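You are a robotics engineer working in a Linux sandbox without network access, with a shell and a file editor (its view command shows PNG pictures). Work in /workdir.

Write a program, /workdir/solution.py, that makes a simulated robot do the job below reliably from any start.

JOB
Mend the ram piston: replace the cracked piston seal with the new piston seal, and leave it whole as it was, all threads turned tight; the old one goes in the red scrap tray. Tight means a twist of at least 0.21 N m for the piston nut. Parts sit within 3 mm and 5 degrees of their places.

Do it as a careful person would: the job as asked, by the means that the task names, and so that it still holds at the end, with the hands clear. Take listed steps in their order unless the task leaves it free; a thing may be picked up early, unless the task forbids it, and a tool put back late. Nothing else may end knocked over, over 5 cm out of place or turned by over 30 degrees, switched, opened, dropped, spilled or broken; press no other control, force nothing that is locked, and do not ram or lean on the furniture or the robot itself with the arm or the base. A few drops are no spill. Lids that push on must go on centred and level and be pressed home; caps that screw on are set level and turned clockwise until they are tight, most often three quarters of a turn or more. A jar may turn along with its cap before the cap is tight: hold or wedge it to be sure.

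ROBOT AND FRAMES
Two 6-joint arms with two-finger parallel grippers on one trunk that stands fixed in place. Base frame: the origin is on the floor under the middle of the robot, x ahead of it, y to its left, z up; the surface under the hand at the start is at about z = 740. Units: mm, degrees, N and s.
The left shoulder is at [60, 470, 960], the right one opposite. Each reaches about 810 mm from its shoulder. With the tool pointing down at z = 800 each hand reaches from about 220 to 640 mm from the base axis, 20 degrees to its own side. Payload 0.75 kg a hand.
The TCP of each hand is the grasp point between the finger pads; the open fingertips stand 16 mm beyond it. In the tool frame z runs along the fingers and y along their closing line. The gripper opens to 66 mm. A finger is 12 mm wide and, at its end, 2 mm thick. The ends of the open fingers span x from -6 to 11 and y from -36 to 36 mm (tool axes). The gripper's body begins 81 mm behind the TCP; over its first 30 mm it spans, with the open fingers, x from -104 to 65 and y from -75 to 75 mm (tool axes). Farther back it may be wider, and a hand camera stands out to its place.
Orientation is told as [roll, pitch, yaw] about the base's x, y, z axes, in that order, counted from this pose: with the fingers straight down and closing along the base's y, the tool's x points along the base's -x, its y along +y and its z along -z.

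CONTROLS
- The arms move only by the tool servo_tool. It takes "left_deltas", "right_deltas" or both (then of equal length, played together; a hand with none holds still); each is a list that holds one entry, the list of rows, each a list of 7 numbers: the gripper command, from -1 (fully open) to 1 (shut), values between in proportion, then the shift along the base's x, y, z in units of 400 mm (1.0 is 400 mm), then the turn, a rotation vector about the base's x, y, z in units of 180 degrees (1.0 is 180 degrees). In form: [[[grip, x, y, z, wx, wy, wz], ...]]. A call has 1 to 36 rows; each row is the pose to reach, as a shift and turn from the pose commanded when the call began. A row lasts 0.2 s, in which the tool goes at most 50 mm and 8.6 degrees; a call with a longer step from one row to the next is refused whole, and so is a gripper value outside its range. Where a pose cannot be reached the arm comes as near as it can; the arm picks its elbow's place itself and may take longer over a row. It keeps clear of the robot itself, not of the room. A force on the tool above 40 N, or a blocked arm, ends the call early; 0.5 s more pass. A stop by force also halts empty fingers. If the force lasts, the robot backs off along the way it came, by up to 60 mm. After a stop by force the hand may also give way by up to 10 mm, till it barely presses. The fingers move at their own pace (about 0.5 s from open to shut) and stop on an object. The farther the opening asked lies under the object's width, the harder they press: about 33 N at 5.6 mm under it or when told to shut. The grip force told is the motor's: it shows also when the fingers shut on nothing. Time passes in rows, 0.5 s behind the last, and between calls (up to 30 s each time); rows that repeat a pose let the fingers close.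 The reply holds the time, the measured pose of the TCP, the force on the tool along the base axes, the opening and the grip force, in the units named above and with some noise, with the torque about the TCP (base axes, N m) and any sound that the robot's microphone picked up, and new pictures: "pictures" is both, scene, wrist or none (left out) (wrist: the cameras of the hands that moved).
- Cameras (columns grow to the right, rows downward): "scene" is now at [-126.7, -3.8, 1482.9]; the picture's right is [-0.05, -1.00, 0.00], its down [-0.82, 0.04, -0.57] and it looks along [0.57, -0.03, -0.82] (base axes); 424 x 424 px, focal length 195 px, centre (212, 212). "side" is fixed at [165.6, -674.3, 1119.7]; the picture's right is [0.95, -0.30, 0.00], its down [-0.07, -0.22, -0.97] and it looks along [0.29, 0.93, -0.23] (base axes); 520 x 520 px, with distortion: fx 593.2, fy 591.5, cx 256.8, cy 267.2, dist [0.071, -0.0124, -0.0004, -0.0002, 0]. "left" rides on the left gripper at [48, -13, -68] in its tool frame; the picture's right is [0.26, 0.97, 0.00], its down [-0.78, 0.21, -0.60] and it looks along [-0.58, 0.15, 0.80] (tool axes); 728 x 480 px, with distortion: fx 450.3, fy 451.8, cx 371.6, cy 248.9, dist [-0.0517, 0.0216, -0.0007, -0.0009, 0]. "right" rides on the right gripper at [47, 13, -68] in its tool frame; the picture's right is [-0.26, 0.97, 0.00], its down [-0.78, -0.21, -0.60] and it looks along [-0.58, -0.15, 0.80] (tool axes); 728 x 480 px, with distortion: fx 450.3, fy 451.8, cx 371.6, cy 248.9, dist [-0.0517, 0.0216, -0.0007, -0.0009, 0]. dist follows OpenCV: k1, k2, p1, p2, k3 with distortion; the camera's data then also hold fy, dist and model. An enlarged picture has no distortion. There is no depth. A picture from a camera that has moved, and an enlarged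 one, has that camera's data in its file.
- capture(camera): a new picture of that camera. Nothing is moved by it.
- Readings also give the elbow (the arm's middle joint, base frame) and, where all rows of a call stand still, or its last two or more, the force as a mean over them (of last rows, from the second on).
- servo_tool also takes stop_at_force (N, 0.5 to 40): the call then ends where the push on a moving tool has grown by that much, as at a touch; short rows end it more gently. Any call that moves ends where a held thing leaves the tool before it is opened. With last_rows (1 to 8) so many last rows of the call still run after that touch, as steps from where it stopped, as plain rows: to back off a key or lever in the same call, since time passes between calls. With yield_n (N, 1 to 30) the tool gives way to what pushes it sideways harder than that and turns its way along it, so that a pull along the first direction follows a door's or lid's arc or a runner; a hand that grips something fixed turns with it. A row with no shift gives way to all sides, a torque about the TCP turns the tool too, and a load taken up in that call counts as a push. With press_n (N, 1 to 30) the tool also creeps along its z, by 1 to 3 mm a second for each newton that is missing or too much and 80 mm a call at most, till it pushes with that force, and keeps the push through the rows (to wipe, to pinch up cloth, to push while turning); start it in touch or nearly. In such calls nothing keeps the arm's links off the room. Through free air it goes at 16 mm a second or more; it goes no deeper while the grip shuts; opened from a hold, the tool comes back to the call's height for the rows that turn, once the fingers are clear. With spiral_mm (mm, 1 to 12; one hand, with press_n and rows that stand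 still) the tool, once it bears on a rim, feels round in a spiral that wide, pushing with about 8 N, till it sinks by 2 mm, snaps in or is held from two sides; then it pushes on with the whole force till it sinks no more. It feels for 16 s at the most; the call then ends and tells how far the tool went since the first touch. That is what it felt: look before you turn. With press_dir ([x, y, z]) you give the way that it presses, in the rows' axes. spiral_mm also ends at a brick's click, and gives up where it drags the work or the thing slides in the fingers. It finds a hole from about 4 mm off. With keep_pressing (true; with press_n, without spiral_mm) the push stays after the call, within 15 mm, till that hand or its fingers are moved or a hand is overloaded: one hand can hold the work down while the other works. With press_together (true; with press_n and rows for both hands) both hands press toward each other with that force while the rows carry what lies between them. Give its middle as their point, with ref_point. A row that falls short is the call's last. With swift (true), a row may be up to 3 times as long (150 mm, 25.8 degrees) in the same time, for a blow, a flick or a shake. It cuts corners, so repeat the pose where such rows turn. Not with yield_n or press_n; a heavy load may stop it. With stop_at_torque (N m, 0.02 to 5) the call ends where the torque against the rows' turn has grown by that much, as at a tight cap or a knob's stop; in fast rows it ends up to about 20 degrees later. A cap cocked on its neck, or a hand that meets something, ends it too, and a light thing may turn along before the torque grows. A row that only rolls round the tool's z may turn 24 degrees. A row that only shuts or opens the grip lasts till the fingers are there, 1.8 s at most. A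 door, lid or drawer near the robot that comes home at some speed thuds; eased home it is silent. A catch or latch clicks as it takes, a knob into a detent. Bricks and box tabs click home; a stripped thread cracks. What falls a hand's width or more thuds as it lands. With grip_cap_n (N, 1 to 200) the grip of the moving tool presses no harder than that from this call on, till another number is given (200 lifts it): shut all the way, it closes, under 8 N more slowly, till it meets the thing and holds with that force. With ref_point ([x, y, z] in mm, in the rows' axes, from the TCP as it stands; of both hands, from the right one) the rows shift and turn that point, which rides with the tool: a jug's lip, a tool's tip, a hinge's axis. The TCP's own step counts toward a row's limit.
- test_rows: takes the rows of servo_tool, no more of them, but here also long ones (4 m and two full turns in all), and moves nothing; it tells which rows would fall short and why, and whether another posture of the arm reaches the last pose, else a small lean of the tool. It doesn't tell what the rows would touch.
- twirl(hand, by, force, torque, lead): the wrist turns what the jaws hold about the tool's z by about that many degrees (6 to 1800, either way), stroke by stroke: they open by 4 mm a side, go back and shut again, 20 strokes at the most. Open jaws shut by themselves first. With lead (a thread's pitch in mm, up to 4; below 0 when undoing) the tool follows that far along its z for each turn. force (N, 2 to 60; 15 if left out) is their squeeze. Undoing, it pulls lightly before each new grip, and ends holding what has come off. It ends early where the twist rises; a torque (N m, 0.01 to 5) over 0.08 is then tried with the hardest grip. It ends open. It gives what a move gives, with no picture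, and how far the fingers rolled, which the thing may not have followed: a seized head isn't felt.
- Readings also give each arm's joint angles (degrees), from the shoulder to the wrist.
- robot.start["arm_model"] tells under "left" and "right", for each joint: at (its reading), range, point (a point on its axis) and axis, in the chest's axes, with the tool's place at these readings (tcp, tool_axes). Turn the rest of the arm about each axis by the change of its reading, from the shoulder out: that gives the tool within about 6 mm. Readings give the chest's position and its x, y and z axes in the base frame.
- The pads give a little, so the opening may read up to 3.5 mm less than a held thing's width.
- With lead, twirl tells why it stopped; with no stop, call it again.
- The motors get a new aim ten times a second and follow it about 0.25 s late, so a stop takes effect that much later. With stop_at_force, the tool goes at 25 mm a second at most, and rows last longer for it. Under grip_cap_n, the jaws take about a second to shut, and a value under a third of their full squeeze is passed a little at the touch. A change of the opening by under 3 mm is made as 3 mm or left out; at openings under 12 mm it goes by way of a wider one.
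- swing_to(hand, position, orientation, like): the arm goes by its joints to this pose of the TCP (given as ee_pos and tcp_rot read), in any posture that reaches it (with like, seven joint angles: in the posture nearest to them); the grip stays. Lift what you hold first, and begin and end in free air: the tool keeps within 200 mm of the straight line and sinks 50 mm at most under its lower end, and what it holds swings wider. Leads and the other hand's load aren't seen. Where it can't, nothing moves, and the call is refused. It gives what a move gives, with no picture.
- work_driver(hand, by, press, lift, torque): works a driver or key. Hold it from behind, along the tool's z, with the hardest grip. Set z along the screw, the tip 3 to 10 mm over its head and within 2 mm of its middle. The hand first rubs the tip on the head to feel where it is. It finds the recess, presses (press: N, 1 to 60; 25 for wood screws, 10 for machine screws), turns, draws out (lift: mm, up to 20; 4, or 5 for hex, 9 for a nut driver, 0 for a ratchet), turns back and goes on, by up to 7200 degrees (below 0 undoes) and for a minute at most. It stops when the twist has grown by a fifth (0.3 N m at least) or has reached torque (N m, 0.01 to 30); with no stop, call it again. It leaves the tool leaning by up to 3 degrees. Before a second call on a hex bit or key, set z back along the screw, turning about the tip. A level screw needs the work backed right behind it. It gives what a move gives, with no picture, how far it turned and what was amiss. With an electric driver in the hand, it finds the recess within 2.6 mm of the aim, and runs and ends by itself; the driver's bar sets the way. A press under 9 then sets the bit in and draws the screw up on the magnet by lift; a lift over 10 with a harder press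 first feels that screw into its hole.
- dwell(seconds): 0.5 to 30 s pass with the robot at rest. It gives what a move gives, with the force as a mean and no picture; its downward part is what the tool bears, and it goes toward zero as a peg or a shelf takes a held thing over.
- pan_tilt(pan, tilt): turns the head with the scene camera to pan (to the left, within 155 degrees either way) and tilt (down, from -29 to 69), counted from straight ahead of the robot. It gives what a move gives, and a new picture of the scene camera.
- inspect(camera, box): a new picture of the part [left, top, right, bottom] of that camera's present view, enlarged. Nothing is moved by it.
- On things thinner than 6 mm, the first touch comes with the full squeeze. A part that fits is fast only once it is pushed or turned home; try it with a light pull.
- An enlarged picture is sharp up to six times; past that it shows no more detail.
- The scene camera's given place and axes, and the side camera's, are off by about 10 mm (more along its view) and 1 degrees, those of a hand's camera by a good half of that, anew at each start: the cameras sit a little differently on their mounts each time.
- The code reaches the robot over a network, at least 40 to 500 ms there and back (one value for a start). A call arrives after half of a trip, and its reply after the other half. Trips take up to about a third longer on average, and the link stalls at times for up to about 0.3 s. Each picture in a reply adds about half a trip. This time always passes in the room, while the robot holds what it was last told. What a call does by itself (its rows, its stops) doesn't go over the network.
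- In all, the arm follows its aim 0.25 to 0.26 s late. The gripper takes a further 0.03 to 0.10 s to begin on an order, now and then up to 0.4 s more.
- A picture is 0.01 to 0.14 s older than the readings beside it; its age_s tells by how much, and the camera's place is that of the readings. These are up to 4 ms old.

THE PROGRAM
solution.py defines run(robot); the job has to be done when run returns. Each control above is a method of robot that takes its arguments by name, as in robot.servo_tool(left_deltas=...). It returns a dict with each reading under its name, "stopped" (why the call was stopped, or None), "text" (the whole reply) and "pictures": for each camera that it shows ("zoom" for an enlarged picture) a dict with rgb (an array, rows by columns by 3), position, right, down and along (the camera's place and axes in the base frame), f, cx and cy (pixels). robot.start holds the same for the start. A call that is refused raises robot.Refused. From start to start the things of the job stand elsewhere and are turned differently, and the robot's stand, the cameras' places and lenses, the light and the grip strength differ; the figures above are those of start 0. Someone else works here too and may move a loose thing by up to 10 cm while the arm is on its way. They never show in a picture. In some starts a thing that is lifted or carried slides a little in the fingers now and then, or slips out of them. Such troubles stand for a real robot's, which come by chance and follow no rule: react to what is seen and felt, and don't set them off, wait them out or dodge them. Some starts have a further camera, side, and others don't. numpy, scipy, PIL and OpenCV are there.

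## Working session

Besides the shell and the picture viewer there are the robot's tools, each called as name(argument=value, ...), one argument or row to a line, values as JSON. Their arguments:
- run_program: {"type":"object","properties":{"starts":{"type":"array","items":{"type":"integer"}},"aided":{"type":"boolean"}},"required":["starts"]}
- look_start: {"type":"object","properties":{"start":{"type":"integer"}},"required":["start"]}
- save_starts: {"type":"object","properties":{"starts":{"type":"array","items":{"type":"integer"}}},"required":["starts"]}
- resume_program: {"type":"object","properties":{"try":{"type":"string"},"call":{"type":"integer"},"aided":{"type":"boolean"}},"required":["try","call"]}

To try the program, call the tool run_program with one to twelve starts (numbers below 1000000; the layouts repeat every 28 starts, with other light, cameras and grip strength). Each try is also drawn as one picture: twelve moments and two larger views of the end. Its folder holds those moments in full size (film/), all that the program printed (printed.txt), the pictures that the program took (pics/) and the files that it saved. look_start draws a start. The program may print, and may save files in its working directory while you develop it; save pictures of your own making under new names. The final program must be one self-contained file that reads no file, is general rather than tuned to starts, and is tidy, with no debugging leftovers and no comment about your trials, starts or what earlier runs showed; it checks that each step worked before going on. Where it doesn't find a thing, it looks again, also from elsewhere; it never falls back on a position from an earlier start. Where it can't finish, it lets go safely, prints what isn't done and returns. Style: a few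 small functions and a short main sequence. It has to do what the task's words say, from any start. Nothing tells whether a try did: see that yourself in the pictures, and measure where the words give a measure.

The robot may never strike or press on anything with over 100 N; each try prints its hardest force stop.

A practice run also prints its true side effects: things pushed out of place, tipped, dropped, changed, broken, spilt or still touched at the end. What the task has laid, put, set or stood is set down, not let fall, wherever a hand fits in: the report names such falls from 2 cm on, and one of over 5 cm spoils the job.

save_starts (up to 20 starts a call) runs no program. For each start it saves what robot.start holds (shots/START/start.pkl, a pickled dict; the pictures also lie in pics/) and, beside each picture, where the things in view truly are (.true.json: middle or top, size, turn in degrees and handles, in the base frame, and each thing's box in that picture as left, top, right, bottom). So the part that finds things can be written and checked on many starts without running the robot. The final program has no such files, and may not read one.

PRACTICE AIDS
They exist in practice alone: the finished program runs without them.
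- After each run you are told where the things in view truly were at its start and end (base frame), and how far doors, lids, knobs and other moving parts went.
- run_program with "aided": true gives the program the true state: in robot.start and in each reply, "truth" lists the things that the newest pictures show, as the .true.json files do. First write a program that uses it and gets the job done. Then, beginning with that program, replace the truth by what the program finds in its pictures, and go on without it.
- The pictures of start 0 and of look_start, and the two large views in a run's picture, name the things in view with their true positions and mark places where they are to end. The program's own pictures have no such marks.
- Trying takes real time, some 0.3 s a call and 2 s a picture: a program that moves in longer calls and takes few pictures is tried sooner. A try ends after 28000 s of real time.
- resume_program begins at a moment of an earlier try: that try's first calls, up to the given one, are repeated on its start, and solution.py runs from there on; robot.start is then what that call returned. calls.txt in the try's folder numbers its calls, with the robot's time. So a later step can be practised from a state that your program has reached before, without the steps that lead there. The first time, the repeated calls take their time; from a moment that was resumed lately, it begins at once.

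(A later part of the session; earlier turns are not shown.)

```bash
cd /workdir && cat src/f_job.py
```

```text
# ---------------------------------------------------------------- handling parts

FOOTPRINT = grid(range(-24, 41, 8), range(-56, 57, 8), [0])


def holds(hand, part):
    return hand.grip > 0.9 and abs(hand.value('width') - part.width) < 4.5


def close_on(hand, part):
    hand.jaws(0)
    if not holds(hand, part):
        raise Mishap('the jaws missed it')
    part.put_on(hand, part.pose)


def let_go(hand, part, base, width=66):
    hand.relax()
    part.put_on(base, upright(part.pose))
    hand.jaws(width)


def lift_off(bench, hand, part):
    """Draws the held part up till it is clear of the rod."""
    if hand.push(ROD_TOP + 10 - part.height_over(bench.ram), 25, step=24, rock=5) > 5 or not holds(hand, part):
        raise Mishap('it did not come off the rod')


def take(bench, hand, part):
    """Picks a part up from the mat, or draws it off the rod."""
    bench.locate(hand, part)
    on_rod, grip = part.base is bench.ram, bench.grip_at(hand, part)
    if grip is None:
        hand_over(bench, bench.other(hand), part)
        raise Mishap('it was out of reach')
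    if on_rod and part is bench.nut:
        unscrew(bench, hand, part)
    else:
        hand.settle(grip, 1.0)
        close_on(hand, part)
    if on_rod:
        lift_off(bench, hand, part)
    elif hand.push(20, 25, step=24) > 5 or not holds(hand, part):
        raise Mishap('it did not come up')


def recover(bench, hand, part):
    """After a mishap: keeps a part that is held in free air, else lets go and notes where it has most likely got to."""
    if part.base is not hand:
        return hand.jaws(66)
    post = next((post for post in (bench.piston, bench.ram) if post is not part and post.base is bench.table
                 and norm(post.pose[:2, 3] - part.pose[:2, 3]) < 15), None)
    if holds(hand, part):
        hand.relax()
        if post is None or part.height_over(post) > post.solids[-1][2]:
            return
        hand.push(part.seat - post.seat - part.height_over(post), 8, rock=5)
    let_go(hand, part, post or bench.table)
    part.put_on(part.base, post.pose @ shift(z=part.seat - post.seat) if post else bench.on_mat(part.pose[:3, 3]))


def persist(bench, hand, part, step):
    """Does a step with a part, beginning again after each mishap."""
    for attempt in range(8):
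        try:
            if attempt:
                recover(bench, hand, part)
            return step(bench, hand, part)
        except Mishap as mishap:
            print(f'{part.name}: {mishap}; trying again')
    raise Unfinished(f'the {part.name} could not be moved')


def bring(bench, hand, part, deliver):
    """Takes a part and delivers it."""
    def step(bench, hand, part):
        if part.base is not hand:
            take(bench, hand, part)
        deliver(bench, hand, part)

    persist(bench, hand, part, step)


def set_down(bench, hand, part, wish, places, footprint):
    bench.travel(hand, shift(z=14) @ bench.free_place(hand, wish, at_height(places, bench.floor), footprint))
    hand.push(-30, 7, step=14)
    let_go(hand, part, bench.table)
    part.put_on(bench.table, bench.on_mat(part.pose[:3, 3]) @ spin(heading(part.pose[:3, 0])))


def lay_aside(bench, hand, part):
    """Lays a part on the mat near the ram, leaving room for the work with both hands."""
    places = grid(range(290, 501, 10), range(-280, 571, 10))
    set_down(bench, hand, part, bench.ram.pose[:3, 3], places[~in_the_way(places)], FOOTPRINT)


def lay_between_hands(bench, hand, part):
    set_down(bench, hand, part, np.array([310, 0]), grid(range(260, 401, 10), range(-60, 61, 10)), FOOTPRINT)


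def hand_over(bench, helper, part):
    """Has the other hand bring a part to where both reach it."""
    if bench.grip_at(helper, part) is not None:
        bench.withdraw(bench.other(helper))
        bring(bench, helper, part, lay_between_hands)
        bench.withdraw(helper)


def clear_hand(bench, hand):
    """Sets down what the hand still holds, and takes it away from the work."""
    for part in list(hand.load):
        recover(bench, hand, part)
    for part in list(hand.load):
        lay_aside(bench, hand, part)
    hand.jaws(66)
    bench.withdraw(hand)


# ---------------------------------------------------------------- the nut

def grip_nut(bench, hand, nut, way):
    """Takes the nut on the rod by the flats that leave most room to turn it counter-clockwise (way 1) or clockwise."""
    hand.jaws(50)
    room, askew = hand.roll_room(-way), heading(nut.pose[:3, 0]) - heading(hand.pose[:3, 0])
    hand.roll(-way * (room - (room + way * askew) % 60))
    yaw = heading(nut.pose[:3, 0]) + 60 * round((heading(-hand.pose[:3, 0]) - heading(nut.pose[:3, 0])) / 60)
    centre = shift(*bench.ram.pose[:2, 3], nut.pose[2, 3])
    nut.put_on(bench.ram, centre @ spin(yaw))
    hand.settle(centre @ grasp(yaw, 0, nut.tip) @ shift(PAD_MIDDLE), 1.0)
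    close_on(hand, nut)


def unscrew(bench, hand, nut):
    """Turns the nut, stroke by stroke, till a light pull lifts it."""
    for _ in range(12):
        grip_nut(bench, hand, nut, 1)
        hand.roll(hand.roll_room(1) - 6)
        if hand.push(10, 8) < 5:
            return
        let_go(hand, nut, bench.ram, 50)
    raise Unfinished('the piston nut does not come off')


def turn_until(hand, torque, idle):
    """One clockwise stroke, in small steps where the twist rises. Tells whether the twist has reached the torque."""
    slow_steps, width = 0, hand.value('width')
    while hand.roll_room(-1) > 3:
        if slow_steps:
            slow_steps -= 1
            hand.roll(-3)
        elif hand.roll(-min(hand.roll_room(-1), 120), 10, stop_at_torque=0.2):
            slow_steps = 5
        twist_now = hand.value('torque')[2] - idle
        if twist_now > torque or (twist_now > 0.6 * torque and hand.value('width') > width + 0.9):
            return True
        if twist_now > 0.2:
            slow_steps = 3
    return False


def screw_on(bench, hand, nut):
    """Sets the nut on the rod, turns it tight and checks that it has come down on the washer."""
    mount(bench, hand, nut)
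    hand.roll(-20)
    idle = hand.value('torque')[2]
    for _ in range(10):
        grip_nut(bench, hand, nut, -1)
        hand.push(-4, 4)
        tight = turn_until(hand, NUT_TORQUE, idle)
        let_go(hand, nut, bench.ram, 50)
        if tight:
            break
    hand.jaws(66)
    hand.unwind()
    bench.locate(hand, nut)
    if not tight or nut.base is not bench.ram or nut.height_over(bench.ram) > NUT_HOME + 2.5:
        raise Mishap('it has not come down tight')


# ---------------------------------------------------------------- the cracked seal

STANDS = grid(range(300, 341, 10), range(-30, 61, 10))


def in_the_way(places):
    """Which places the two hands need when they work on the standing piston."""
    return (places[..., 0] < 430) & (places[..., 1] < 215)


def stand_between_hands(bench, hand, part):
    set_down(bench, hand, part, np.array([310, 20]), STANDS, FOOTPRINT * [1, 2.3, 1])


def sight_from_side(bench, hand, yaw):
    """Measures the standing piston from the side, where its orange ring gives the line of sight."""
    piston, view = bench.piston, hand.look()
    across = put(shift(*piston.pose[:3, 3]) @ spin(yaw), grid([0], range(-50, 51), range(-36, 37)))
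    place, _ = view.search([(ORANGE, put(spin(yaw), band(25, z, 75))) for z in (13.5, 20.5)], across)
    ray = unit(place + [0, 0, 17] - view.pose[:3, 3])
    guesses = [piston.pose] + [frame(piston.pose[:3, :3], place + depth * ray) for depth in (0, 10, -10, 20, -20, 30, -30)]
    quality, pose = best_fit(view, piston, guesses, [8, 8, 8, 4, 4, 4])
    if quality < 0.4:
        raise Mishap('the piston is not in sight')
    piston.put_on(bench.table, upright(hand.level(pose)))


def reach_in(bench, hand, yaw, lean, part, tip, past):
    """Brings a leaning hand from the side to a part of the standing piston, looking at it on the way."""
    piston = bench.piston

    def target(back):
        lift = part.height_over(piston) + back * 0.35
        return shift(*piston.pose[:3, 3]) @ spin(yaw) @ shift(past - back, 0, lift) @ grasp(0, lean, tip)

    bench.travel(hand, target(80))
    for back in (80, 30, 6):
        hand.settle(target(back), 1.2 + back / 20)
        sight_from_side(bench, hand, yaw)
    hand.settle(target(0), 1.0)


def back_out(hand):
    if tilt_of(hand.pose) > 30:
        hand.move(shift(*-70 * unit(hand.pose[:2, 2]), 30) @ hand.pose, 20)


def holds_foot(hand):
    return abs(hand.value('width') - 48.5) < 3


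def draw_seal(bench):
    """The left hand holds the piston down by its foot while the right one rocks the seal off the hub."""
    left, right, piston, seal = bench.left, bench.right, bench.piston, bench.old_seal
    stood, error = piston.pose, left.error
    try:
        reach_in(bench, left, -90, 45, piston, 3, 0)
        left.jaws(0)
        if not holds_foot(left):
            raise Mishap('the piston is not held')
        left.push(-10, 22, 5)
        piston.put_on(bench.table, stood)
        reach_in(bench, right, 90, 53, seal, 1, 2.5)
        close_on(right, seal)
        rise = piston.solids[-1][2] + 10 - seal.height_over(piston)
        short = right.push(rise, 32, 5, rock=5)
        if not holds_foot(left):
            left.jaws(66)
            right.push(-rise, 8)
            raise Mishap('the piston came up with it')
        if short > 3 or not holds(right, seal):
            raise Mishap('it did not come off')
    except Mishap:
        recover(bench, right, seal)
        raise
    finally:
        back_out(right)
        left.relax()
        left.jaws(66)
        back_out(left)
        left.error = error
        piston.put_on(bench.table, stood)
        bench.withdraw(left)
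        right.move(frame(DOWN, right.pose[:3, 3]))


def judge_hub(bench, view, seal):
    """Puts the seal at the height on the hub, or off it, with which the piston matches the view best."""
    piston = bench.piston

    def quality(spot):
        seal.put_on(*spot)
        return bench.match(view, piston)[0]

    on_hub = [(piston, piston.pose @ shift(z=z - piston.seat)) for z in np.arange(seal.seat, HUB_TOP + 4, 4)]
    seal.put_on(*max(on_hub + [(bench.table, np.eye(4))], key=quality))


def look_for_seal(bench, hand, seal):
    """Looks from above whether the seal is still on the standing piston, and searches the mat if it is not."""
    bench.travel(hand, shift(*bench.piston.pose[:3, 3]) @ frame(DOWN, (-15, 0, 115)))
    judge_hub(bench, hand.look(), seal)
    judge_hub(bench, bench.locate(hand, bench.piston), seal)
    if seal.base is bench.table:
        bench.withdraw(hand)
        bench.find(seal)


def scrap(bench, hand, seal):
    """Gets the cracked seal from wherever it is into the tray."""
    piston, tray = bench.piston, bench.tray
    if seal.base is piston:
        bench.withdraw(hand)
        if piston.base is bench.table:
            look_for_seal(bench, bench.left, seal)
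    if seal.base is piston:
        if tilt_of(piston.pose) > ASKEW or norm(STANDS - piston.pose[:2, 3], axis=1).min() > 20:
            bring(bench, bench.left, piston, stand_between_hands)
        draw_seal(bench)
    elif seal.base is not hand:
        if lies_in_tray(bench, hand, seal):
            return
        take(bench, hand, seal)
    bench.locate(hand, tray)
    hand.settle(shift(z=55) @ bench.on_mat(tray.pose[:3, 3]) @ hand.setting_down(), 2, 20)
    if hand.push(-65, 8, 14) > 30:
        raise Mishap('it has not gone down into the tray')
    let_go(hand, seal, bench.table, 58)
    if not lies_in_tray(bench, hand, seal):
        raise Mishap('it is not in the tray')


def lies_in_tray(bench, hand, seal):
    view = bench.locate(hand, bench.tray)
    places = put(bench.tray.pose, grid(range(-40, 41, 2), range(-54, 55, 2), [4]))
    place, score = view.search([seal.marks[0], (RED, np.r_[circle(10, 0), circle(36, 0)])], places)
    if score > 0.4:
        seal.put_on(bench.tray, shift(*place))
    return score > 0.4


# ---------------------------------------------------------------- building the piston up

def take_aim(bench, hand, part):
    """Measures the held part and the ram under it in one picture. Tells whether the part sits straight in the hand."""
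    ram = bench.ram
    bench.travel(hand, hand.holding_at(ram.pose @ shift(z=ROD_TOP + 18)))
    view = hand.look()
    pose = bench.recognise(view, part)
    if pose is None:
        return False
    part.put_on(hand, pose)
    view.cover(put(pose, corners(part.shape())))
    quality, pose = best_fit(view, ram, [ram.pose], [6, 6, 4, 2, 2, 2])
    if quality > 0.5:
        ram.put_on(bench.table, upright(hand.level(pose)))
    return tilt_of(part.place) < ASKEW


def thread(bench, hand, part):
    """Feels the held part's bore onto the rod or the hub and pushes it down. Only the seal takes some force."""
    ram, is_seal = bench.ram, part is bench.new_seal
    hand.feel_in(hand.holding_at(ram.pose @ shift(z=part.entry)), 4)
    if is_seal or part.height_over(ram) < part.entry - 2.5:
        hand.push(part.seat - 3 - part.height_over(ram), 22 if is_seal else 14, rock=5)
    if part.height_over(ram) > min(part.entry - 2.5, part.seat + (20 if is_seal else 5)):
        hand.relax()
        lift_off(bench, hand, part)
        raise Mishap('it did not slide down')


def press_home(bench, hand, seal):
    """Presses the seal down the hub with both fingertips on its face."""
    top = shift(*bench.ram.pose[:2, 3], seal.pose[2, 3] + 12)
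    hand.settle(top @ grasp(0, 0, 8), 1.0)
    hand.jaws(40)
    hand.push(seal.seat - 14 - seal.height_over(bench.ram), 30)
    hand.relax()
    hand.move(shift(z=12) @ hand.pose, 12)
    hand.jaws(66)


def mount(bench, hand, part):
    """Puts the held part on the rod, pushes it to its seat and checks that it sits there."""
    ram = bench.ram
    if tilt_of(part.place) > ASKEW or not take_aim(bench, hand, part):
        lay_aside(bench, hand, part)
        raise Mishap('it sat askew in the fingers')
    thread(bench, hand, part)
    let_go(hand, part, ram)
    bench.locate(hand, part)
    for attempt in range(3 * (part is bench.new_seal)):
        if part.base is ram and tilt_of(part.pose) < ASKEW and (attempt == 0 or part.height_over(ram) > part.seat + 1.5):
            press_home(bench, hand, part)
            bench.locate(hand, part)
    if part.base is not ram or part.height_over(ram) > part.seat + 4.5 or tilt_of(part.pose) > ASKEW:
        raise Mishap('it has not reached its seat')
    part.put_on(ram, ram.pose @ shift(z=part.seat) @ spin(heading(part.place[:3, 0])))


# ---------------------------------------------------------------- the job

def find_ram(bench):
    """Finds the ram from afar and makes sure of it from above. Returns where it was first seen."""
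    left, ram = bench.left, bench.ram
    for place in bench.sightings(ram, 0.3):
        left.settle(shift(*place) @ frame(DOWN, (-80, 0, 260)), 3, 36)
        left.find_mount()
        pose = bench.recognise(left.look(), ram)
        if pose is not None:
            ram.put_on(bench.table, upright(left.level(pose)))
            return place
    raise Unfinished('the ram was not found')


def survey(bench):
    """Finds the ram, the tray and the new seal, and sets the cameras and the left hand's tilt right on the ram."""
    left, ram = bench.left, bench.ram
    bench.withdraw(bench.right)
    bench.right.find_mount()
    first_seen = find_ram(bench)
    for x, z in ((-50, 240), (-30, 225), (0, 215)):
        left.settle(shift(*ram.pose[:3, 3]) @ frame(DOWN, (x, 0, z)), 3, 36)
        ram.put_on(bench.table, upright(left.level(best_fit(left.look(), ram, [ram.pose], [9, 9, 9, 4, 4, 4])[1])))
    bench.floor, bench.head_error = ram.pose[2, 3], shift(*(ram.pose[:3, 3] - first_seen))
    for thing in (bench.tray, bench.new_seal):
        bench.find(thing)


def take_apart(bench):
    if in_the_way(bench.new_seal.pose[:3, 3]):
        bring(bench, bench.left, bench.new_seal, lay_aside)
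    for part in reversed(bench.stack):
        bring(bench, bench.left, part, lay_aside)


def scrap_old_seal(bench):
    try:
        persist(bench, bench.right, bench.old_seal, scrap)
    except Unfinished as trouble:
        if bench.old_seal.base is bench.piston:
            raise
        print(f'Not done: the cracked seal is not seen in the tray ({trouble}).')
    clear_hand(bench, bench.right)


def build_up(bench):
    for part in [bench.piston, bench.new_seal, *bench.stack[:-1]]:
        bring(bench, bench.left, part, mount)


def tighten_nut(bench):
    bring(bench, bench.left, bench.nut, screw_on)


def clear_hands(bench):
    for hand in (bench.right, bench.left):
        try:
            clear_hand(bench, hand)
        except (Mishap, Unfinished, bench.robot.Refused) as trouble:
            print(f'The {hand.name} hand is not clear: {trouble}')


def run(robot):
    bench = Bench(robot)
    steps = [survey, take_apart, scrap_old_seal, build_up, tighten_nut]
    try:
        while steps:
            steps[0](bench)
            steps.pop(0)
    except (Mishap, Unfinished, robot.Refused) as trouble:
        print(f'Stopped: {trouble}. Not done:', ', '.join(step.__name__.replace('_', ' ') for step in steps))
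    clear_hands(bench)
```

```bash
cd /workdir && cat dev/dbg2.py dev/full.py dev/inj.py dev/res.py ed.py mm.py off.py t_reg.py; ls runs/032_start30 | head -30; ls runs/032_start30/pics | wc -l
```

```text
import pickle as _pk, sys as _sys, time as _time
np.set_printoptions(precision=1, suppress=True, linewidth=200)
class Logged:
    def __init__(s, robot): s._r = robot; s.start = robot.start; s.Refused = robot.Refused; s.n = 0; s._f = open('log.pkl', 'wb'); _pk.dump(robot.start, s._f); s.last = robot.start; G['robot'] = s
    def __getattr__(s, name):
        def f(**k):
            o = getattr(s._r, name)(**k); s.n += 1; _pk.dump((name, k, o), s._f); s._f.flush(); s.last = o
            if 'truth' in o and o.get('pictures'): G['truth'] = o['truth']
            snd = [l for l in o['text'].split('\n') if 'sound' in l.lower() or 'heard' in l.lower()]
            if o['stopped'] or snd: print('   !! #%d' % s.n, o['stopped'], snd)
            return o
        return f
G = {'k': 0, 'depth': 0, 'verbose': False}
def N(): return '#%d' % G['robot'].n if 'robot' in G else ''
def P(T): return '%s %s' % (T[:3, 3], turn_of(T[:3, :3]))
def show(h, tag=''):
    T = h.pose
    print('   ', N(), h.name[0], tag, T[:3, 3], turn_of(T[:3, :3] @ DOWN), 'F', h.value('ft_force'), 'Tz', h.value('torque')[2], 'w', h.value('width'))
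def extra(o):
    print('   ', [l for l in o['text'].split('\n') if not l.startswith(('left_', 'right_', 'chest', 'head', 'time_s', 'left joints', 'right joints'))])
def truth(*names):
    print('      truth', [(t['name'][:9], t.get('centre'), t.get('tilt')) for t in G.get('truth', []) if any(n in t['name'] for n in names)])
def overlay(view, pose, edges, name):
    C = inv(view.pose) @ pose; E = edges(inv(C)[:3, 3]); uv = view.project(put(C, E[:, :3])); im = view.rgb.copy()
    for p in uv[view.sees(uv)]: cv2.circle(im, tuple((p * 16).astype(int)), 12, (255, 0, 255), -1, cv2.LINE_AA, 4)
    cv2.imwrite(name + '.jpg', im[..., ::-1], [cv2.IMWRITE_JPEG_QUALITY, 92])
_best_fit = best_fit
def best_fit(view, thing, guesses, spread):
    q, pose = _best_fit(view, thing, guesses, spread); G['k'] += 1
    print('   ', N(), 'fit', thing.name, 'on', thing.base.name, 'q %.2f' % q, P(pose), 'moved', difference(thing.pose, pose)[:3], 'tilt %.1f' % tilt_of(pose))
    if 'robot' in G:
        overlay(view, pose, thing.edges(pose), 'ov%03d_%s' % (G['robot'].n, thing.name.replace(' ', '_')))
        _pk.dump((G['robot'].n, view.pose, view.free > 0, thing.name, thing.base.name, thing.pose, pose, q), open('fits.pkl', 'ab'))
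    return q, pose
_search = View.search
def _s(self, marks, places, *a):
    p, sc = _search(self, marks, places, *a)
    if len(places) != 2025: print("   ", N(), "search", p, "%.2f" % sc)
    return p, sc
View.search = _s
def _wrap_hand(name, always=True):
    f = getattr(Hand, name)
    def g(self, *a, **k):
        n0 = G['robot'].n if 'robot' in G else 0
        r = f(self, *a, **k)
        if 'robot' in G and G['robot'].n > n0 and (always or G['verbose']):
            tag = name + '(%d)' % (G['robot'].n - n0)
            if name in ('settle', 'feel_in'): tag += ' miss %s' % difference(self.pose, a[0])
            if name in ('push', 'roll', 'jaws'): tag += ' %.1f' % a[0]
            if name in ('push', 'find_mount'): tag += ' -> %.1f' % r
            show(self, tag)
        return r
    setattr(Hand, name, g)
for _n in ('settle', 'push', 'roll', 'jaws', 'find_mount', 'feel_in'): _wrap_hand(_n)
for _n in ('move', 'relax'): _wrap_hand(_n, False)
def keep(name, bench):
    things = {}
    for k, t in list(vars(bench).items()) + [('stack%d' % i, t) for i, t in enumerate(bench.stack)]:
        if isinstance(t, Thing):
            things[t.name] = dict(base=t.base.name if t.base else None, place=t.place, **({a: getattr(t, a) for a in ('error', 'grip', 'command', 'sag', 'mount')} if isinstance(t, Hand) else {}))
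    _pk.dump((things, bench.head_error, bench.floor, getattr(bench, 'extra', None), dict(bench.left.readings, pictures=None)), open('%s.pkl' % name, 'wb')); print('KEEP', name, N(), 't', bench.left.readings['time_s'])
class _Start:
    def __init__(s, r, st): s._r = r; s.start = st
    def __getattr__(s, n): return getattr(s._r, n)
def thaw(robot, path, start):
    st = _pk.load(open('/workdir/shots/%d/start.pkl' % start, 'rb'))
    b = Bench(_Start(robot, st)); things, b.head_error, b.floor, b.extra, rd = _pk.load(open(path, 'rb'))
    b.left.readings.update(rd); b.left.readings.update({k: v for k, v in robot.start.items() if k != 'pictures'})
    by = {t.name: t for t in list(vars(b).values()) + b.stack if isinstance(t, Thing)}
    for t in by.values(): t.load = []
    for n, d in things.items():
        t = by[n]; t.base = by.get(d.pop('base')); vars(t).update(d)
        if t.base: t.base.load.append(t)
    return b

_run = run
def _trace(name):
    f = globals()[name]
    def g(bench, *a, **k):
        what = ' '.join(getattr(x, 'name', '') for x in a if isinstance(x, Thing) and not isinstance(x, Hand))
        print('>>', N(), 't %.0f' % bench.left.readings['time_s'], name, what)
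        if name in ('bring', 'scrap_old_seal', 'draw_seal', 'mount', 'look_into_tray'):
            keep('k%04d' % G['robot'].n, bench)
        try: return f(bench, *a, **k)
        finally:
            if name in ('mount', 'take_aim', 'screw_on', 'lies_in_tray') and a: truth(a[-1].name.split()[-1])
    g.__name__ = name
    globals()[name] = g
for _n in 'survey take_apart scrap_old_seal build_up tighten_nut clear_hands bring take recover lay_aside stand_between_hands unscrew screw_on draw_seal hand_over lay_between_hands look_for_seal lies_in_tray lift_off take_aim thread press_home mount'.split(): _trace(_n)
def run(robot):
    t = _time.process_time(); _run(Logged(robot)); print('cpu', _time.process_time() - t)

import random as _random
PLAIN = PLAIN_LIST
G.update(drops=0, carry=False, dropped={})
_travel = Bench.travel
def _travel2(self, hand, target):
    G['carry'] = bool(hand.load)
    try:
        if hand.load and G['inject'] and hand.load[0].name not in G['dropped']:
            G['dropped'][hand.load[0].name] = G['rng'].random() < (1.0 if hand.load[0] is self.piston else 0.75)
            if G['dropped'][hand.load[0].name]:
                rng = G['rng']; part = hand.load[0]
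                start = hand.pose; mid = between(start, target, rng.uniform(0.25, 0.9)); z = max(start[2, 3], self.floor + rng.uniform(120, 200))
                mid = shift(mid[0, 3], mid[1, 3], z + (25 if norm(mid[:2, 3] - self.ram.pose[:2, 3]) < 150 else 0)) @ frame(mid[:3, :3])
                if tilt_of(mid) < 10: mid = mid @ frame(turn([0, rng.choice([-15, 0, 15, 25, 35]), 0]))
                _travel(self, hand, mid)
                a = rng.uniform(0, 6.28); v = rng.uniform(5, 30) / 400
                rows = [[1.0 if k < 2 else -1.0, v * k * np.cos(a) * 0.5, v * k * np.sin(a) * 0.5, 0, 0, 0, 0] for k in (1, 2, 3, 4, 4, 4)]
                hand.readings.update(hand.robot.servo_tool(**{hand.name + '_deltas': [np.array(rows).tolist()]}))
                hand.command = hand.angles() + hand.sag
                hand.robot.dwell(seconds=2); hand.robot.capture(camera='scene')
                print('DROP', part.name, N(), 'from', hand.pose[:3, 3]); truth(part.name.split()[-1] if part.name != 'piston body' else 'body')
                raise Mishap('left the tool (test)')
        return _travel(self, hand, target)
    finally: G['carry'] = False
Bench.travel = _travel2
def _short(bench):
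    if not G['inject']: return _build_up(bench)
    bring(bench, bench.left, bench.piston, mount); raise Unfinished('test ends')
_build_up = build_up; _short.__name__ = 'build_up'; build_up = _short
_run2 = run
def run(robot):
    p = robot.start['left_ee_pos']; G['inject'] = p not in PLAIN; G['rng'] = _random.Random(int(p[0] * 1000 + p[1] * 77))
    _run2(robot)
    print('\n' * 2500)

def run(robot):
    robot = Logged(robot); b = thaw(robot, PATH, START)
    try: REST(b)
    finally: keep('end', b); clear_hands(b)
def sub(path, old, new):
    s = open(path).read(); assert s.count(old) == 1, (path, old, s.count(old)); open(path, 'w').write(s.replace(old, new))
def cut(path, a, b, new):
    s = open(path).read(); i = s.index(a); j = s.index(b, i) if b else len(s); assert i < j; open(path, 'w').write(s[:i] + new + s[j:])
a, b, c, d, e, f = ['/workdir/src/%s.py' % n for n in 'a_geo b_things c_vision d_hand e_bench f_job'.split()]
import sys,os
from PIL import Image,ImageDraw
out=sys.argv[1]; n=int(sys.argv[2]); sc=float(sys.argv[3]); fs=sys.argv[4:]
ims=[Image.open(f).convert('RGB') for f in fs]
ims=[im.resize((int(im.width*sc),int(im.height*sc)),Image.LANCZOS) for im in ims]
w=max(i.width for i in ims); h=max(i.height for i in ims)
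M=Image.new('RGB',(w*n,h*((len(ims)+n-1)//n)))
for i,im in enumerate(ims):
    ImageDraw.Draw(im).text((5,5),os.path.basename(fs[i]),fill=(255,255,0)); M.paste(im,((i%n)*w,(i//n)*h))
M.save(out)
import glob, pickle, util
exec(''.join(open(f).read() for f in sorted(glob.glob('/workdir/src/*.py')))); exec(open('/workdir/dev/dbg2.py').read())
class Rb:
    start = {}
def records(run):
    f = open(run + '/fits.pkl', 'rb'); out = []
    try:
        while 1: out.append(pickle.load(f))
    except EOFError: return out
def view_of(log, rec):
    o = log[rec[0]][2]; pic = list(o['pictures'].values())[0]
    v = View(pic, rec[1]); v.free = rec[2].astype(np.float32); return v
exec(open('/workdir/off.py').read())
import sys, io, contextlib, time
def bench_at(run, n, log):
    ks = [k for k in sorted(glob.glob(run + '/k0*.pkl')) if int(k[-8:-4]) < n]
    if not ks: return None
    return thaw(Rb, ks[-1], 0)
def things(b): return {t.name: t for t in list(vars(b).values()) + b.stack if isinstance(t, Thing)}
if __name__ == '__main__':
  for run in sys.argv[1:]:
    log = util.load(run); seen = set(); cnt = 0; dq = []
    for rec in records(run):
        n, vp, free, name, base, believed, pose, q = rec
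        if (n, name) in seen or name == 'ram' or abs(vp[2, 2]) < 0.5: continue
        seen.add((n, name))
        b = bench_at(run, n, log)
        if b is None: continue
        T = things(b); th = T[name]
        if base == 'ram' or base == 'left':
            pass
        th.put_on(T[base], believed)
        view = view_of(log, rec)
        t0 = time.time()
        with contextlib.redirect_stdout(io.StringIO()): q2, p2 = b.match(view, th)
        d = difference(pose, p2); cnt += 1; dq.append(q2 - q)
        if norm(d[:3]) > 1.0 or abs(q2 - q) > 0.08: print(run[-8:], n, name, base, 'q %.2f -> %.2f' % (q, q2), d[:3], 'tilt %.1f -> %.1f' % (tilt_of(pose), tilt_of(p2)), '%.1fs' % (time.time() - t0))
    print(run, cnt, 'mean dq %.3f' % np.mean(dq))
calls.txt
film
film.png
fits.pkl
k0022.pkl
k0090.pkl
k0114.pkl
log.pkl
ov014_ram.jpg
ov016_ram.jpg
ov018_ram.jpg
ov020_ram.jpg
ov024_piston_nut.jpg
ov093_thrust_washer.jpg
ov118_end_plate.jpg
ov145_end_plate.jpg
ov158_end_plate.jpg
ov172_end_plate.jpg
ov204_end_plate.jpg
pics
printed.txt
solution.py
54
```

```bash
cd /workdir && sed -n '/DROP end plate/,$p' runs/032_start30/printed.txt | grep -v '^$' | cut -c1-220 | head -60; python3 mm.py t.png 3 0.7 runs/032_start30/ov145_end_plate.jpg runs/032_start30/ov158_end_plate.jpg runs/032_start30/ov172_end_plate.jpg $(ls runs/032_start30/film/* | sed -n '6p;8p;10p'); ls runs/032_start30/film; cat shots/0/pics/*scene.true.json | head -c 3000
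```

```text
DROP end plate #133 from [450.1 161.7 966.3]
      truth [('piston en', [224.0, -35.0, 746.0], 180)]
end plate: left the tool (test); trying again
>> #133 t 218 recover end plate
    #135 l jaws(1) 66.0 [449.9 163.  967.4] [ 0.1 15.2 -0.2] F [4.8, -2.5, 0.1] Tz 0.03 w 65.6
>> #135 t 224 take end plate
    #144 l settle(8) miss [-1.4  2.9 -5.1  0.4  0.8  0.2] [440.8 156.8 800.4] [  8.7 -23.3  44.3] F [-6.8, -1.1, 34.7] Tz 0.0 w 64.4
    #145 fit end plate on table q 0.00 [441.7 162.  738.6] [0. 0. 0.] moved [0. 0. 0.] tilt 0.0
    #145 fit end plate on table q 0.00 [441.7 162.  738.6] [0. 0. 0.] moved [0. 0. 0.] tilt 0.0
   !! #147 stopped in row 3 (left hand): the force on the tool passed its limit at 40 N (the readings are from after the stop); the commanded pose is now the measured one []
end plate: stopped in row 3 (left hand): the force on the tool passed its limit at 40 N (the readings are from after the stop); the commanded pose is now the measured one; trying again
>> #147 t 245 recover end plate
>> #147 t 245 take end plate
    #157 l settle(8) miss [-1.1  2.4 -5.6  0.4  0.6  0.1] [440.5 157.3 800.9] [  8.8 -23.2  44.4] F [-7.1, -0.8, 31.0] Tz -0.19 w 64.8
    #158 fit end plate on table q 0.00 [441.7 162.  738.6] [0. 0. 0.] moved [0. 0. 0.] tilt 0.0
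    #158 fit end plate on table q 0.00 [441.7 162.  738.6] [0. 0. 0.] moved [0. 0. 0.] tilt 0.0
   !! #161 stopped in row 3 (left hand): the force on the tool passed its limit at 52 N (the readings are from after the stop); the commanded pose is now the measured one []
end plate: stopped in row 3 (left hand): the force on the tool passed its limit at 52 N (the readings are from after the stop); the commanded pose is now the measured one; trying again
>> #161 t 265 recover end plate
>> #161 t 265 take end plate
    #171 l settle(8) miss [-1.   3.1 -4.8  0.6  0.8  0.3] [440.4 156.6 800.1] [  8.5 -23.3  44.2] F [-4.3, -2.6, 29.3] Tz -0.22 w 65.2
    #172 fit end plate on table q 0.00 [441.7 162.  738.6] [0. 0. 0.] moved [0. 0. 0.] tilt 0.0
    #172 fit end plate on table q 0.00 [441.7 162.  738.6] [0. 0. 0.] moved [0. 0. 0.] tilt 0.0
   !! #175 stopped in row 2 (left hand): the force on the tool passed its limit at 52 N (the readings are from after the stop); the commanded pose is now the measured one []
end plate: stopped in row 2 (left hand): the force on the tool passed its limit at 52 N (the readings are from after the stop); the commanded pose is now the measured one; trying again
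>> #175 t 285 recover end plate
>> #175 t 285 take end plate
   !! #181 stopped in row 3 (left hand): the force on the tool passed its limit at 42 N (the readings are from after the stop); the commanded pose is now the measured one []
end plate: stopped in row 3 (left hand): the force on the tool passed its limit at 42 N (the readings are from after the stop); the commanded pose is now the measured one; trying again
>> #181 t 293 recover end plate
>> #181 t 293 take end plate
   !! #187 stopped in row 4 (left hand): the force on the tool passed its limit at 40 N (the readings are from after the stop); the commanded pose is now the measured one []
end plate: stopped in row 4 (left hand): the force on the tool passed its limit at 40 N (the readings are from after the stop); the commanded pose is now the measured one; trying again
>> #187 t 302 recover end plate
>> #187 t 302 take end plate
   !! #193 stopped in row 4 (left hand): the force on the tool passed its limit at 40 N (the readings are from after the stop); the commanded pose is now the measured one []
end plate: stopped in row 4 (left hand): the force on the tool passed its limit at 40 N (the readings are from after the stop); the commanded pose is now the measured one; trying again
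>> #193 t 311 recover end plate
>> #193 t 311 take end plate
    #203 l settle(8) miss [-1.1  1.6 -5.7  0.4  0.6  0.1] [440.5 158.1 801. ] [  8.7 -23.2  44.4] F [-7.3, 3.6, 32.0] Tz -0.08 w 65.2
    #204 fit end plate on table q 0.00 [441.7 162.  738.6] [0. 0. 0.] moved [0. 0. 0.] tilt 0.0
    #204 fit end plate on table q 0.00 [441.7 162.  738.6] [0. 0. 0.] moved [0. 0. 0.] tilt 0.0
   !! #207 stopped in row 3 (left hand): the force on the tool passed its limit at 41 N (the readings are from after the stop); the commanded pose is now the measured one []
end plate: stopped in row 3 (left hand): the force on the tool passed its limit at 41 N (the readings are from after the stop); the commanded pose is now the measured one; trying again
Stopped: the end plate could not be moved. Not done: take apart, scrap old seal, build up, tighten nut
>> #207 t 331 clear_hands 
    #214 l settle(4) miss [ 1.6  0.1 -0.7 -1.2  0.6 -1.5] [ 398.4  329.9 1020.7] [ 1.2 -0.6  1.5] F [-4.4, 1.3, -2.5] Tz -0.07 w 66.0
cpu 16.696383733
00_0s.png
01_24s.png
02_42s.png
03_66s.png
04_89s.png
05_108s.png
06_136s.png
07_161s.png
08_200s.png
09_246s.png
10_291s.png
11_346s.png
{"time_s": 0.0, "things": [{"name": "piston body", "centre": [460.0, 180.0, 854.0], "size": [48.0, 48.0, 58.0], "yaw": -90.0, "tilt": 0, "foot_top_z": [825.0, 883.0]}, {"name": "guide ring", "centre": [460.0, 180.0, 842.0], "size": [50.0, 50.0, 10.0], "yaw": -90.0, "tilt": 0, "foot_top_z": [837.0, 847.0]}, {"name": "back-up ring", "centre": [460.0, 180.0, 850.0], "size": [49.0, 49.0, 7.0], "yaw": -90.0, "tilt": 0, "foot_top_z": [847.0, 854.0]}, {"name": "new piston seal", "centre": [544.0, 334.0, 746.0], "size": [51.0, 51.0, 12.0], "yaw": -79.0, "tilt": 0, "foot_top_z": [740.0, 752.0], "box": [127, 184, 138, 193]}, {"name": "back-up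 ring", "centre": [460.0, 180.0, 869.0], "size": [49.0, 49.0, 7.0], "yaw": -90.0, "tilt": 0, "foot_top_z": [866.0, 873.0]}, {"name": "guide ring", "centre": [460.0, 180.0, 878.0], "size": [50.0, 50.0, 10.0], "yaw": -90.0, "tilt": 0, "foot_top_z": [873.0, 883.0]}, {"name": "piston end plate", "centre": [460.0, 180.0, 888.0], "size": [48.0, 48.0, 12.0], "yaw": -90.0, "tilt": 0, "foot_top_z": [882.0, 894.0], "box": [150, 176, 163, 185]}, {"name": "thrust washer", "centre": [460.0, 180.0, 898.0], "size": [36.0, 36.0, 8.0], "yaw": -90.0, "tilt": 0, "foot_top_z": [894.0, 902.0]}, {"name": "piston nut", "centre": [460.0, 180.0, 909.0], "size": [30.0, 35.0, 14.0], "yaw": -90.0, "tilt": 0, "foot_top_z": [902.0, 916.0], "box": [151, 172, 160, 181]}, {"name": "cracked piston seal", "centre": [460.0, 180.0, 860.0], "size": [51.0, 51.0, 12.0], "yaw": -90.0, "tilt": 0, "foot_top_z": [854.0, 866.0]}, {"name": "scrap", "top": [460.0, -105.0, 744.0], "size": [132.0, 102.0], "yaw": -90.0}, {"name": "red scrap tray", "centre": [460.0, -105.0, 757.0], "size": [140.0, 110.0, 35.0], "yaw": -90.0, "tilt": 0, "foot_top_z": [740.0, 775.0], "box": [207, 187, 238, 210]}]}
```

View /workdir/t.png

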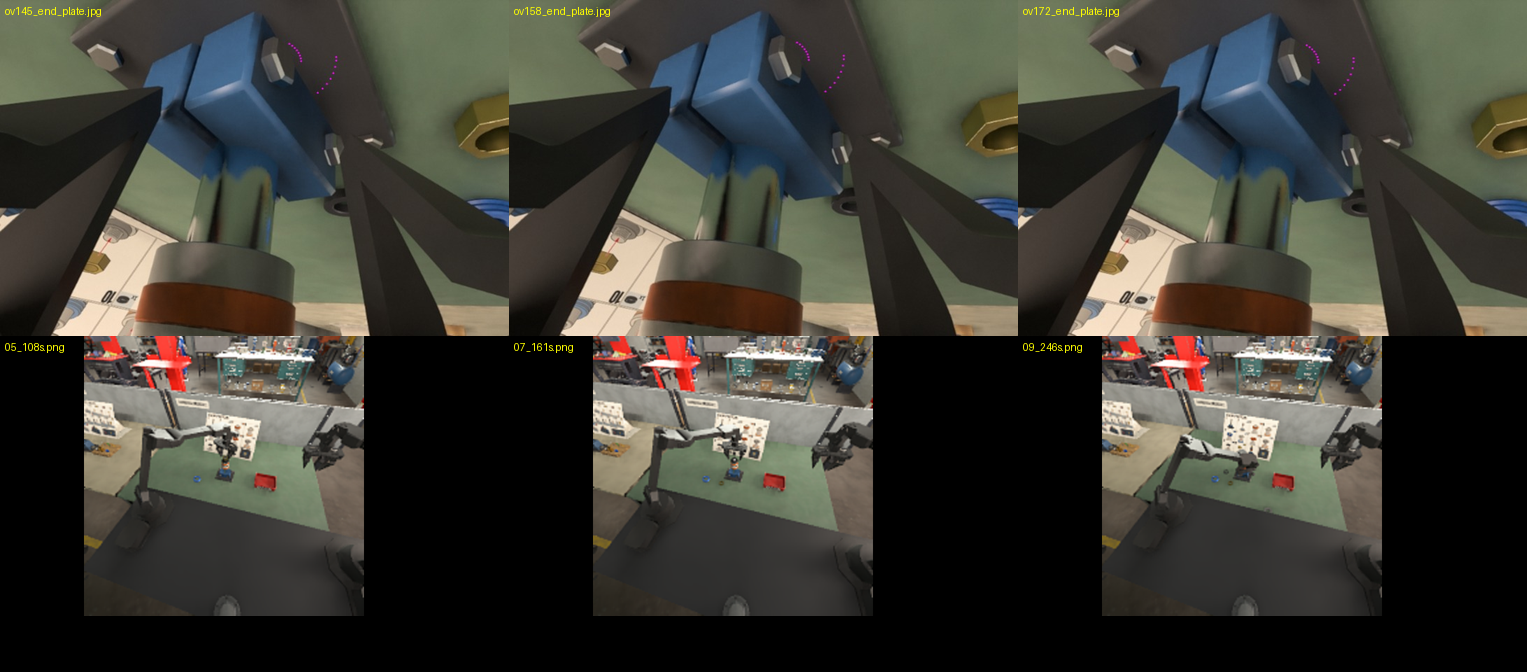

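```bash
cd /workdir && for s in 33 45 41 49; do echo == $s; grep -n -A1 'DROP' runs/032_start$s/printed.txt | tail -2 | cut -c1-200; tac runs/032_start$s/printed.txt | grep -v '^$' | sed '/DROP/q' | tac | grep -E 'search|fit|Stopped' | cut -c1-150 | head -24; ls runs/032_start$s/pics | grep png | tail -14 | tr '\n' ' '; done
```

```text
== 33
58:DROP piston nut #82 from [427.7 340.5 973.1]
59-      truth [('piston nu', [173.0, 233.0, 747.0], 180)]
    #87 fit piston nut on table q 0.38 [421.9 334.8 737.8] [-0.1  0.9  2. ] moved [ 3.3 -0.8 -2.1] tilt 0.9
    #87 fit piston nut on table q 0.00 [418.5 335.6 739.9] [0. 0. 0.] moved [0. 0. 0.] tilt 0.0
    #89 fit piston nut on table q 0.32 [419.5 337.  742. ] [-1.2 -0.2 -1.1] moved [1.  1.3 2.1] tilt 1.2
    #89 fit piston nut on table q 0.00 [418.5 335.6 739.9] [0. 0. 0.] moved [0. 0. 0.] tilt 0.0
    #92 fit piston nut on table q 0.32 [422.6 333.9 737.9] [ 0.   0.4 16.4] moved [ 4.1 -1.8 -2. ] tilt 0.4
    #92 fit piston nut on table q 0.00 [418.5 335.6 739.9] [0. 0. 0.] moved [0. 0. 0.] tilt 0.0
    #95 search [536.  276.  739.9] 0.11
    #95 fit piston nut on table q 0.00 [536.  276.  739.9] [0. 0. 0.] moved [0. 0. 0.] tilt 0.0
    #95 fit piston nut on table q 0.00 [536.  276.  739.9] [0. 0. 0.] moved [0. 0. 0.] tilt 0.0
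    #97 search [536.  276.  739.9] 0.12
    #97 fit piston nut on table q 0.00 [536.  276.  739.9] [0. 0. 0.] moved [0. 0. 0.] tilt 0.0
    #97 fit piston nut on table q 0.00 [536.  276.  739.9] [0. 0. 0.] moved [0. 0. 0.] tilt 0.0
    #98 search [652.  212.  739.9] 0.14
    #98 fit piston nut on table q 0.00 [652.  212.  739.9] [0. 0. 0.] moved [0. 0. 0.] tilt 0.0
    #98 fit piston nut on table q 0.00 [652.  212.  739.9] [0. 0. 0.] moved [0. 0. 0.] tilt 0.0
    #100 search [504.  344.  739.9] 0.10
    #100 fit piston nut on table q 0.00 [504.  344.  739.9] [0. 0. 0.] moved [0. 0. 0.] tilt 0.0
    #100 fit piston nut on table q 0.00 [504.  344.  739.9] [0. 0. 0.] moved [0. 0. 0.] tilt 0.0
    #101 search [188.  212.  739.9] 0.21
    #101 fit piston nut on table q 0.00 [188.  212.  739.9] [0. 0. 0.] moved [0. 0. 0.] tilt 0.0
    #101 fit piston nut on table q 0.43 [191.6 216.1 756.2] [-71.1  19.6 129.9] moved [ 3.6  4.1 16.3] tilt 56.8
    #103 search [536.  276.  739.9] 0.11
    #103 fit piston nut on table q 0.00 [536.  276.  739.9] [0. 0. 0.] moved [0. 0. 0.] tilt 0.0
    #103 fit piston nut on table q 0.00 [536.  276.  739.9] [0. 0. 0.] moved [0. 0. 0.] tilt 0.0
116_left.png 120_zoom.png 122_zoom.png 123_left.png 126_zoom.png 127_left.png 129_zoom.png 130_left.png 133_zoom.png 134_left.png 137_zoom.png 138_left.png 142_zoom.png 143_left.png == 45
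58:DROP piston nut #83 from [375.  238.6 969.2]
59-      truth [('piston nu', [167.0, 95.0, 747.0], 0)]
    #88 fit piston nut on table q 0.00 [364.7 233.  739.5] [0. 0. 0.] moved [0. 0. 0.] tilt 0.0
    #88 fit piston nut on table q 0.00 [364.7 233.  739.5] [0. 0. 0.] moved [0. 0. 0.] tilt 0.0
    #91 fit piston nut on table q 0.00 [364.7 233.  739.5] [0. 0. 0.] moved [0. 0. 0.] tilt 0.0
    #91 fit piston nut on table q 0.00 [364.7 233.  739.5] [0. 0. 0.] moved [0. 0. 0.] tilt 0.0
    #93 fit piston nut on table q 0.18 [406.5 188.7 738.8] [ 0.4 -0.1 37.8] moved [ 41.8 -44.3  -0.7] tilt 0.4
    #93 fit piston nut on table q 0.36 [380.6 191.2 750.5] [ 0.7 36.7  0.3] moved [ 15.8 -41.8  11. ] tilt 36.7
    #96 search [580.  168.  739.5] 0.10
    #96 fit piston nut on table q 0.00 [580.  168.  739.5] [0. 0. 0.] moved [0. 0. 0.] tilt 0.0
    #96 fit piston nut on table q 0.00 [580.  168.  739.5] [0. 0. 0.] moved [0. 0. 0.] tilt 0.0
    #99 search [580.  168.  739.5] 0.10
    #99 fit piston nut on table q 0.00 [580.  168.  739.5] [0. 0. 0.] moved [0. 0. 0.] tilt 0.0
    #99 fit piston nut on table q 0.00 [580.  168.  739.5] [0. 0. 0.] moved [0. 0. 0.] tilt 0.0
    #100 search [540.  196.  739.5] 0.10
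    #100 fit piston nut on table q 0.00 [540.  196.  739.5] [0. 0. 0.] moved [0. 0. 0.] tilt 0.0
    #100 fit piston nut on table q 0.00 [540.  196.  739.5] [0. 0. 0.] moved [0. 0. 0.] tilt 0.0
    #102 search [536.  160.  739.5] 0.08
    #102 fit piston nut on table q 0.00 [536.  160.  739.5] [0. 0. 0.] moved [0. 0. 0.] tilt 0.0
    #102 fit piston nut on table q 0.00 [536.  160.  739.5] [0. 0. 0.] moved [0. 0. 0.] tilt 0.0
    #103 search [192.   96.  739.5] 0.22
    #103 fit piston nut on table q 0.00 [192.   96.  739.5] [0. 0. 0.] moved [0. 0. 0.] tilt 0.0
    #103 fit piston nut on table q 0.52 [191.8  90.6 756. ] [-92.5   1.5 136.4] moved [-0.2 -5.4 16.5] tilt 67.6
    #105 search [580.  168.  739.5] 0.09
    #105 fit piston nut on table q 0.00 [580.  168.  739.5] [0. 0. 0.] moved [0. 0. 0.] tilt 0.0
    #105 fit piston nut on table q 0.00 [580.  168.  739.5] [0. 0. 0.] moved [0. 0. 0.] tilt 0.0
118_left.png 121_zoom.png 125_zoom.png 126_left.png 128_zoom.png 129_left.png 132_zoom.png 133_left.png 137_zoom.png 138_left.png 141_zoom.png 142_left.png 146_zoom.png 147_left.png == 41
170:DROP piston body #265 from [ 427.7   64.2 1023.3]
171-      truth [('piston bo', [203.0, -26.0, 764.0], 89)]
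    #270 fit piston body on table q 0.00 [425.9  62.3 741.4] [0. 0. 0.] moved [0. 0. 0.] tilt 0.0
    #270 fit piston body on table q 0.00 [425.9  62.3 741.4] [0. 0. 0.] moved [0. 0. 0.] tilt 0.0
    #272 fit piston body on table q 0.00 [425.9  62.3 741.4] [0. 0. 0.] moved [0. 0. 0.] tilt 0.0
    #272 fit piston body on table q 0.00 [425.9  62.3 741.4] [0. 0. 0.] moved [0. 0. 0.] tilt 0.0
    #275 fit piston body on table q 0.00 [425.9  62.3 741.4] [0. 0. 0.] moved [0. 0. 0.] tilt 0.0
    #275 fit piston body on table q 0.00 [425.9  62.3 741.4] [0. 0. 0.] moved [0. 0. 0.] tilt 0.0
    #278 search [340.  288.  741.4] 0.15
    #278 fit piston body on table q 0.00 [340.  288.  741.4] [0. 0. 0.] moved [0. 0. 0.] tilt 0.0
    #278 fit piston body on table q 0.00 [340.  288.  741.4] [0. 0. 0.] moved [0. 0. 0.] tilt 0.0
    #280 search [340.  288.  741.4] 0.14
    #280 fit piston body on table q 0.00 [340.  288.  741.4] [0. 0. 0.] moved [0. 0. 0.] tilt 0.0
    #280 fit piston body on table q 0.00 [340.  288.  741.4] [0. 0. 0.] moved [0. 0. 0.] tilt 0.0
    #281 search [604.  260.  741.4] 0.11
    #281 fit piston body on table q 0.00 [604.  260.  741.4] [0. 0. 0.] moved [0. 0. 0.] tilt 0.0
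    #281 fit piston body on table q 0.00 [604.  260.  741.4] [0. 0. 0.] moved [0. 0. 0.] tilt 0.0
    #283 search [356.  300.  741.4] 0.15
    #283 fit piston body on table q 0.00 [356.  300.  741.4] [0. 0. 0.] moved [0. 0. 0.] tilt 0.0
    #283 fit piston body on table q 0.00 [356.  300.  741.4] [0. 0. 0.] moved [0. 0. 0.] tilt 0.0
    #284 search [224.  -52.  741.4] 0.18
    #284 fit piston body on table q 0.00 [224.  -52.  741.4] [0. 0. 0.] moved [0. 0. 0.] tilt 0.0
    #284 fit piston body on table q 0.47 [222.4 -30.  763.5] [-111.1    4.1  139.4] moved [-1.6 22.  22.1] tilt 77.2
    #287 search [340.  288.  741.4] 0.14
    #287 fit piston body on table q 0.00 [340.  288.  741.4] [0. 0. 0.] moved [0. 0. 0.] tilt 0.0
    #287 fit piston body on table q 0.00 [340.  288.  741.4] [0. 0. 0.] moved [0. 0. 0.] tilt 0.0
318_left.png 321_zoom.png 324_zoom.png 325_left.png 327_zoom.png 328_left.png 331_zoom.png 332_left.png 335_zoom.png 336_left.png 341_zoom.png 342_left.png 346_zoom.png 347_left.png == 49
179:DROP piston body #300 from [ 404.6  120.4 1011. ]
180-      truth [('piston bo', [210.0, 95.0, 764.0], 89)]
    #305 fit piston body on table q 0.00 [375.6 120.6 740.5] [0. 0. 0.] moved [0. 0. 0.] tilt 0.0
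    #305 fit piston body on table q 0.00 [375.6 120.6 740.5] [0. 0. 0.] moved [0. 0. 0.] tilt 0.0
    #308 fit piston body on table q 0.00 [375.6 120.6 740.5] [0. 0. 0.] moved [0. 0. 0.] tilt 0.0
    #308 fit piston body on table q 0.00 [375.6 120.6 740.5] [0. 0. 0.] moved [0. 0. 0.] tilt 0.0
    #311 fit piston body on table q 0.00 [375.6 120.6 740.5] [0. 0. 0.] moved [0. 0. 0.] tilt 0.0
    #311 fit piston body on table q 0.00 [375.6 120.6 740.5] [0. 0. 0.] moved [0. 0. 0.] tilt 0.0
    #314 search [648.  344.  740.5] 0.13
    #314 fit piston body on table q 0.00 [648.  344.  740.5] [0. 0. 0.] moved [0. 0. 0.] tilt 0.0
    #314 fit piston body on table q 0.00 [648.  344.  740.5] [0. 0. 0.] moved [0. 0. 0.] tilt 0.0
    #317 search [648.  332.  740.5] 0.13
    #317 fit piston body on table q 0.00 [648.  332.  740.5] [0. 0. 0.] moved [0. 0. 0.] tilt 0.0
    #317 fit piston body on table q 0.00 [648.  332.  740.5] [0. 0. 0.] moved [0. 0. 0.] tilt 0.0
    #318 search [628.  132.  740.5] 0.12
    #318 fit piston body on table q 0.35 [625.5  85.9 737.8] [-0.7 -0.2  0.1] moved [ -2.5 -46.1  -2.7] tilt 0.7
    #318 fit piston body on table q 0.00 [628.  132.  740.5] [0. 0. 0.] moved [0. 0. 0.] tilt 0.0
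    #320 search [652.  388.  740.5] 0.12
    #320 fit piston body on table q 0.00 [652.  388.  740.5] [0. 0. 0.] moved [0. 0. 0.] tilt 0.0
    #320 fit piston body on table q 0.00 [652.  388.  740.5] [0. 0. 0.] moved [0. 0. 0.] tilt 0.0
    #321 search [204.   84.  740.5] 0.23
    #321 fit piston body on table q 0.00 [204.   84.  740.5] [0. 0. 0.] moved [0. 0. 0.] tilt 0.0
    #321 fit piston body on table q 0.00 [204.   84.  740.5] [0. 0. 0.] moved [0. 0. 0.] tilt 0.0
    #323 search [656.  396.  740.5] 0.13
    #323 fit piston body on table q 0.00 [656.  396.  740.5] [0. 0. 0.] moved [0. 0. 0.] tilt 0.0
    #323 fit piston body on table q 0.00 [656.  396.  740.5] [0. 0. 0.] moved [0. 0. 0.] tilt 0.0
354_left.png 357_zoom.png 361_zoom.png 362_left.png 364_zoom.png 365_left.png 367_zoom.png 368_left.png 371_zoom.png 372_left.png 376_zoom.png 377_left.png 382_zoom.png 383_left.png 
```

```bash
cd /workdir && python3 mm.py t.png 3 0.7 runs/032_start33/pics/{127,134}_left.png runs/032_start45/pics/133_left.png runs/032_start41/pics/332_left.png runs/032_start49/pics/368_left.png runs/032_start49/pics/367_zoom.png; ls shots/*/pics/*side.png | head -3
```

```text
shots/0/pics/000_side.png
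shots/1/pics/000_side.png
shots/10/pics/000_side.png
```

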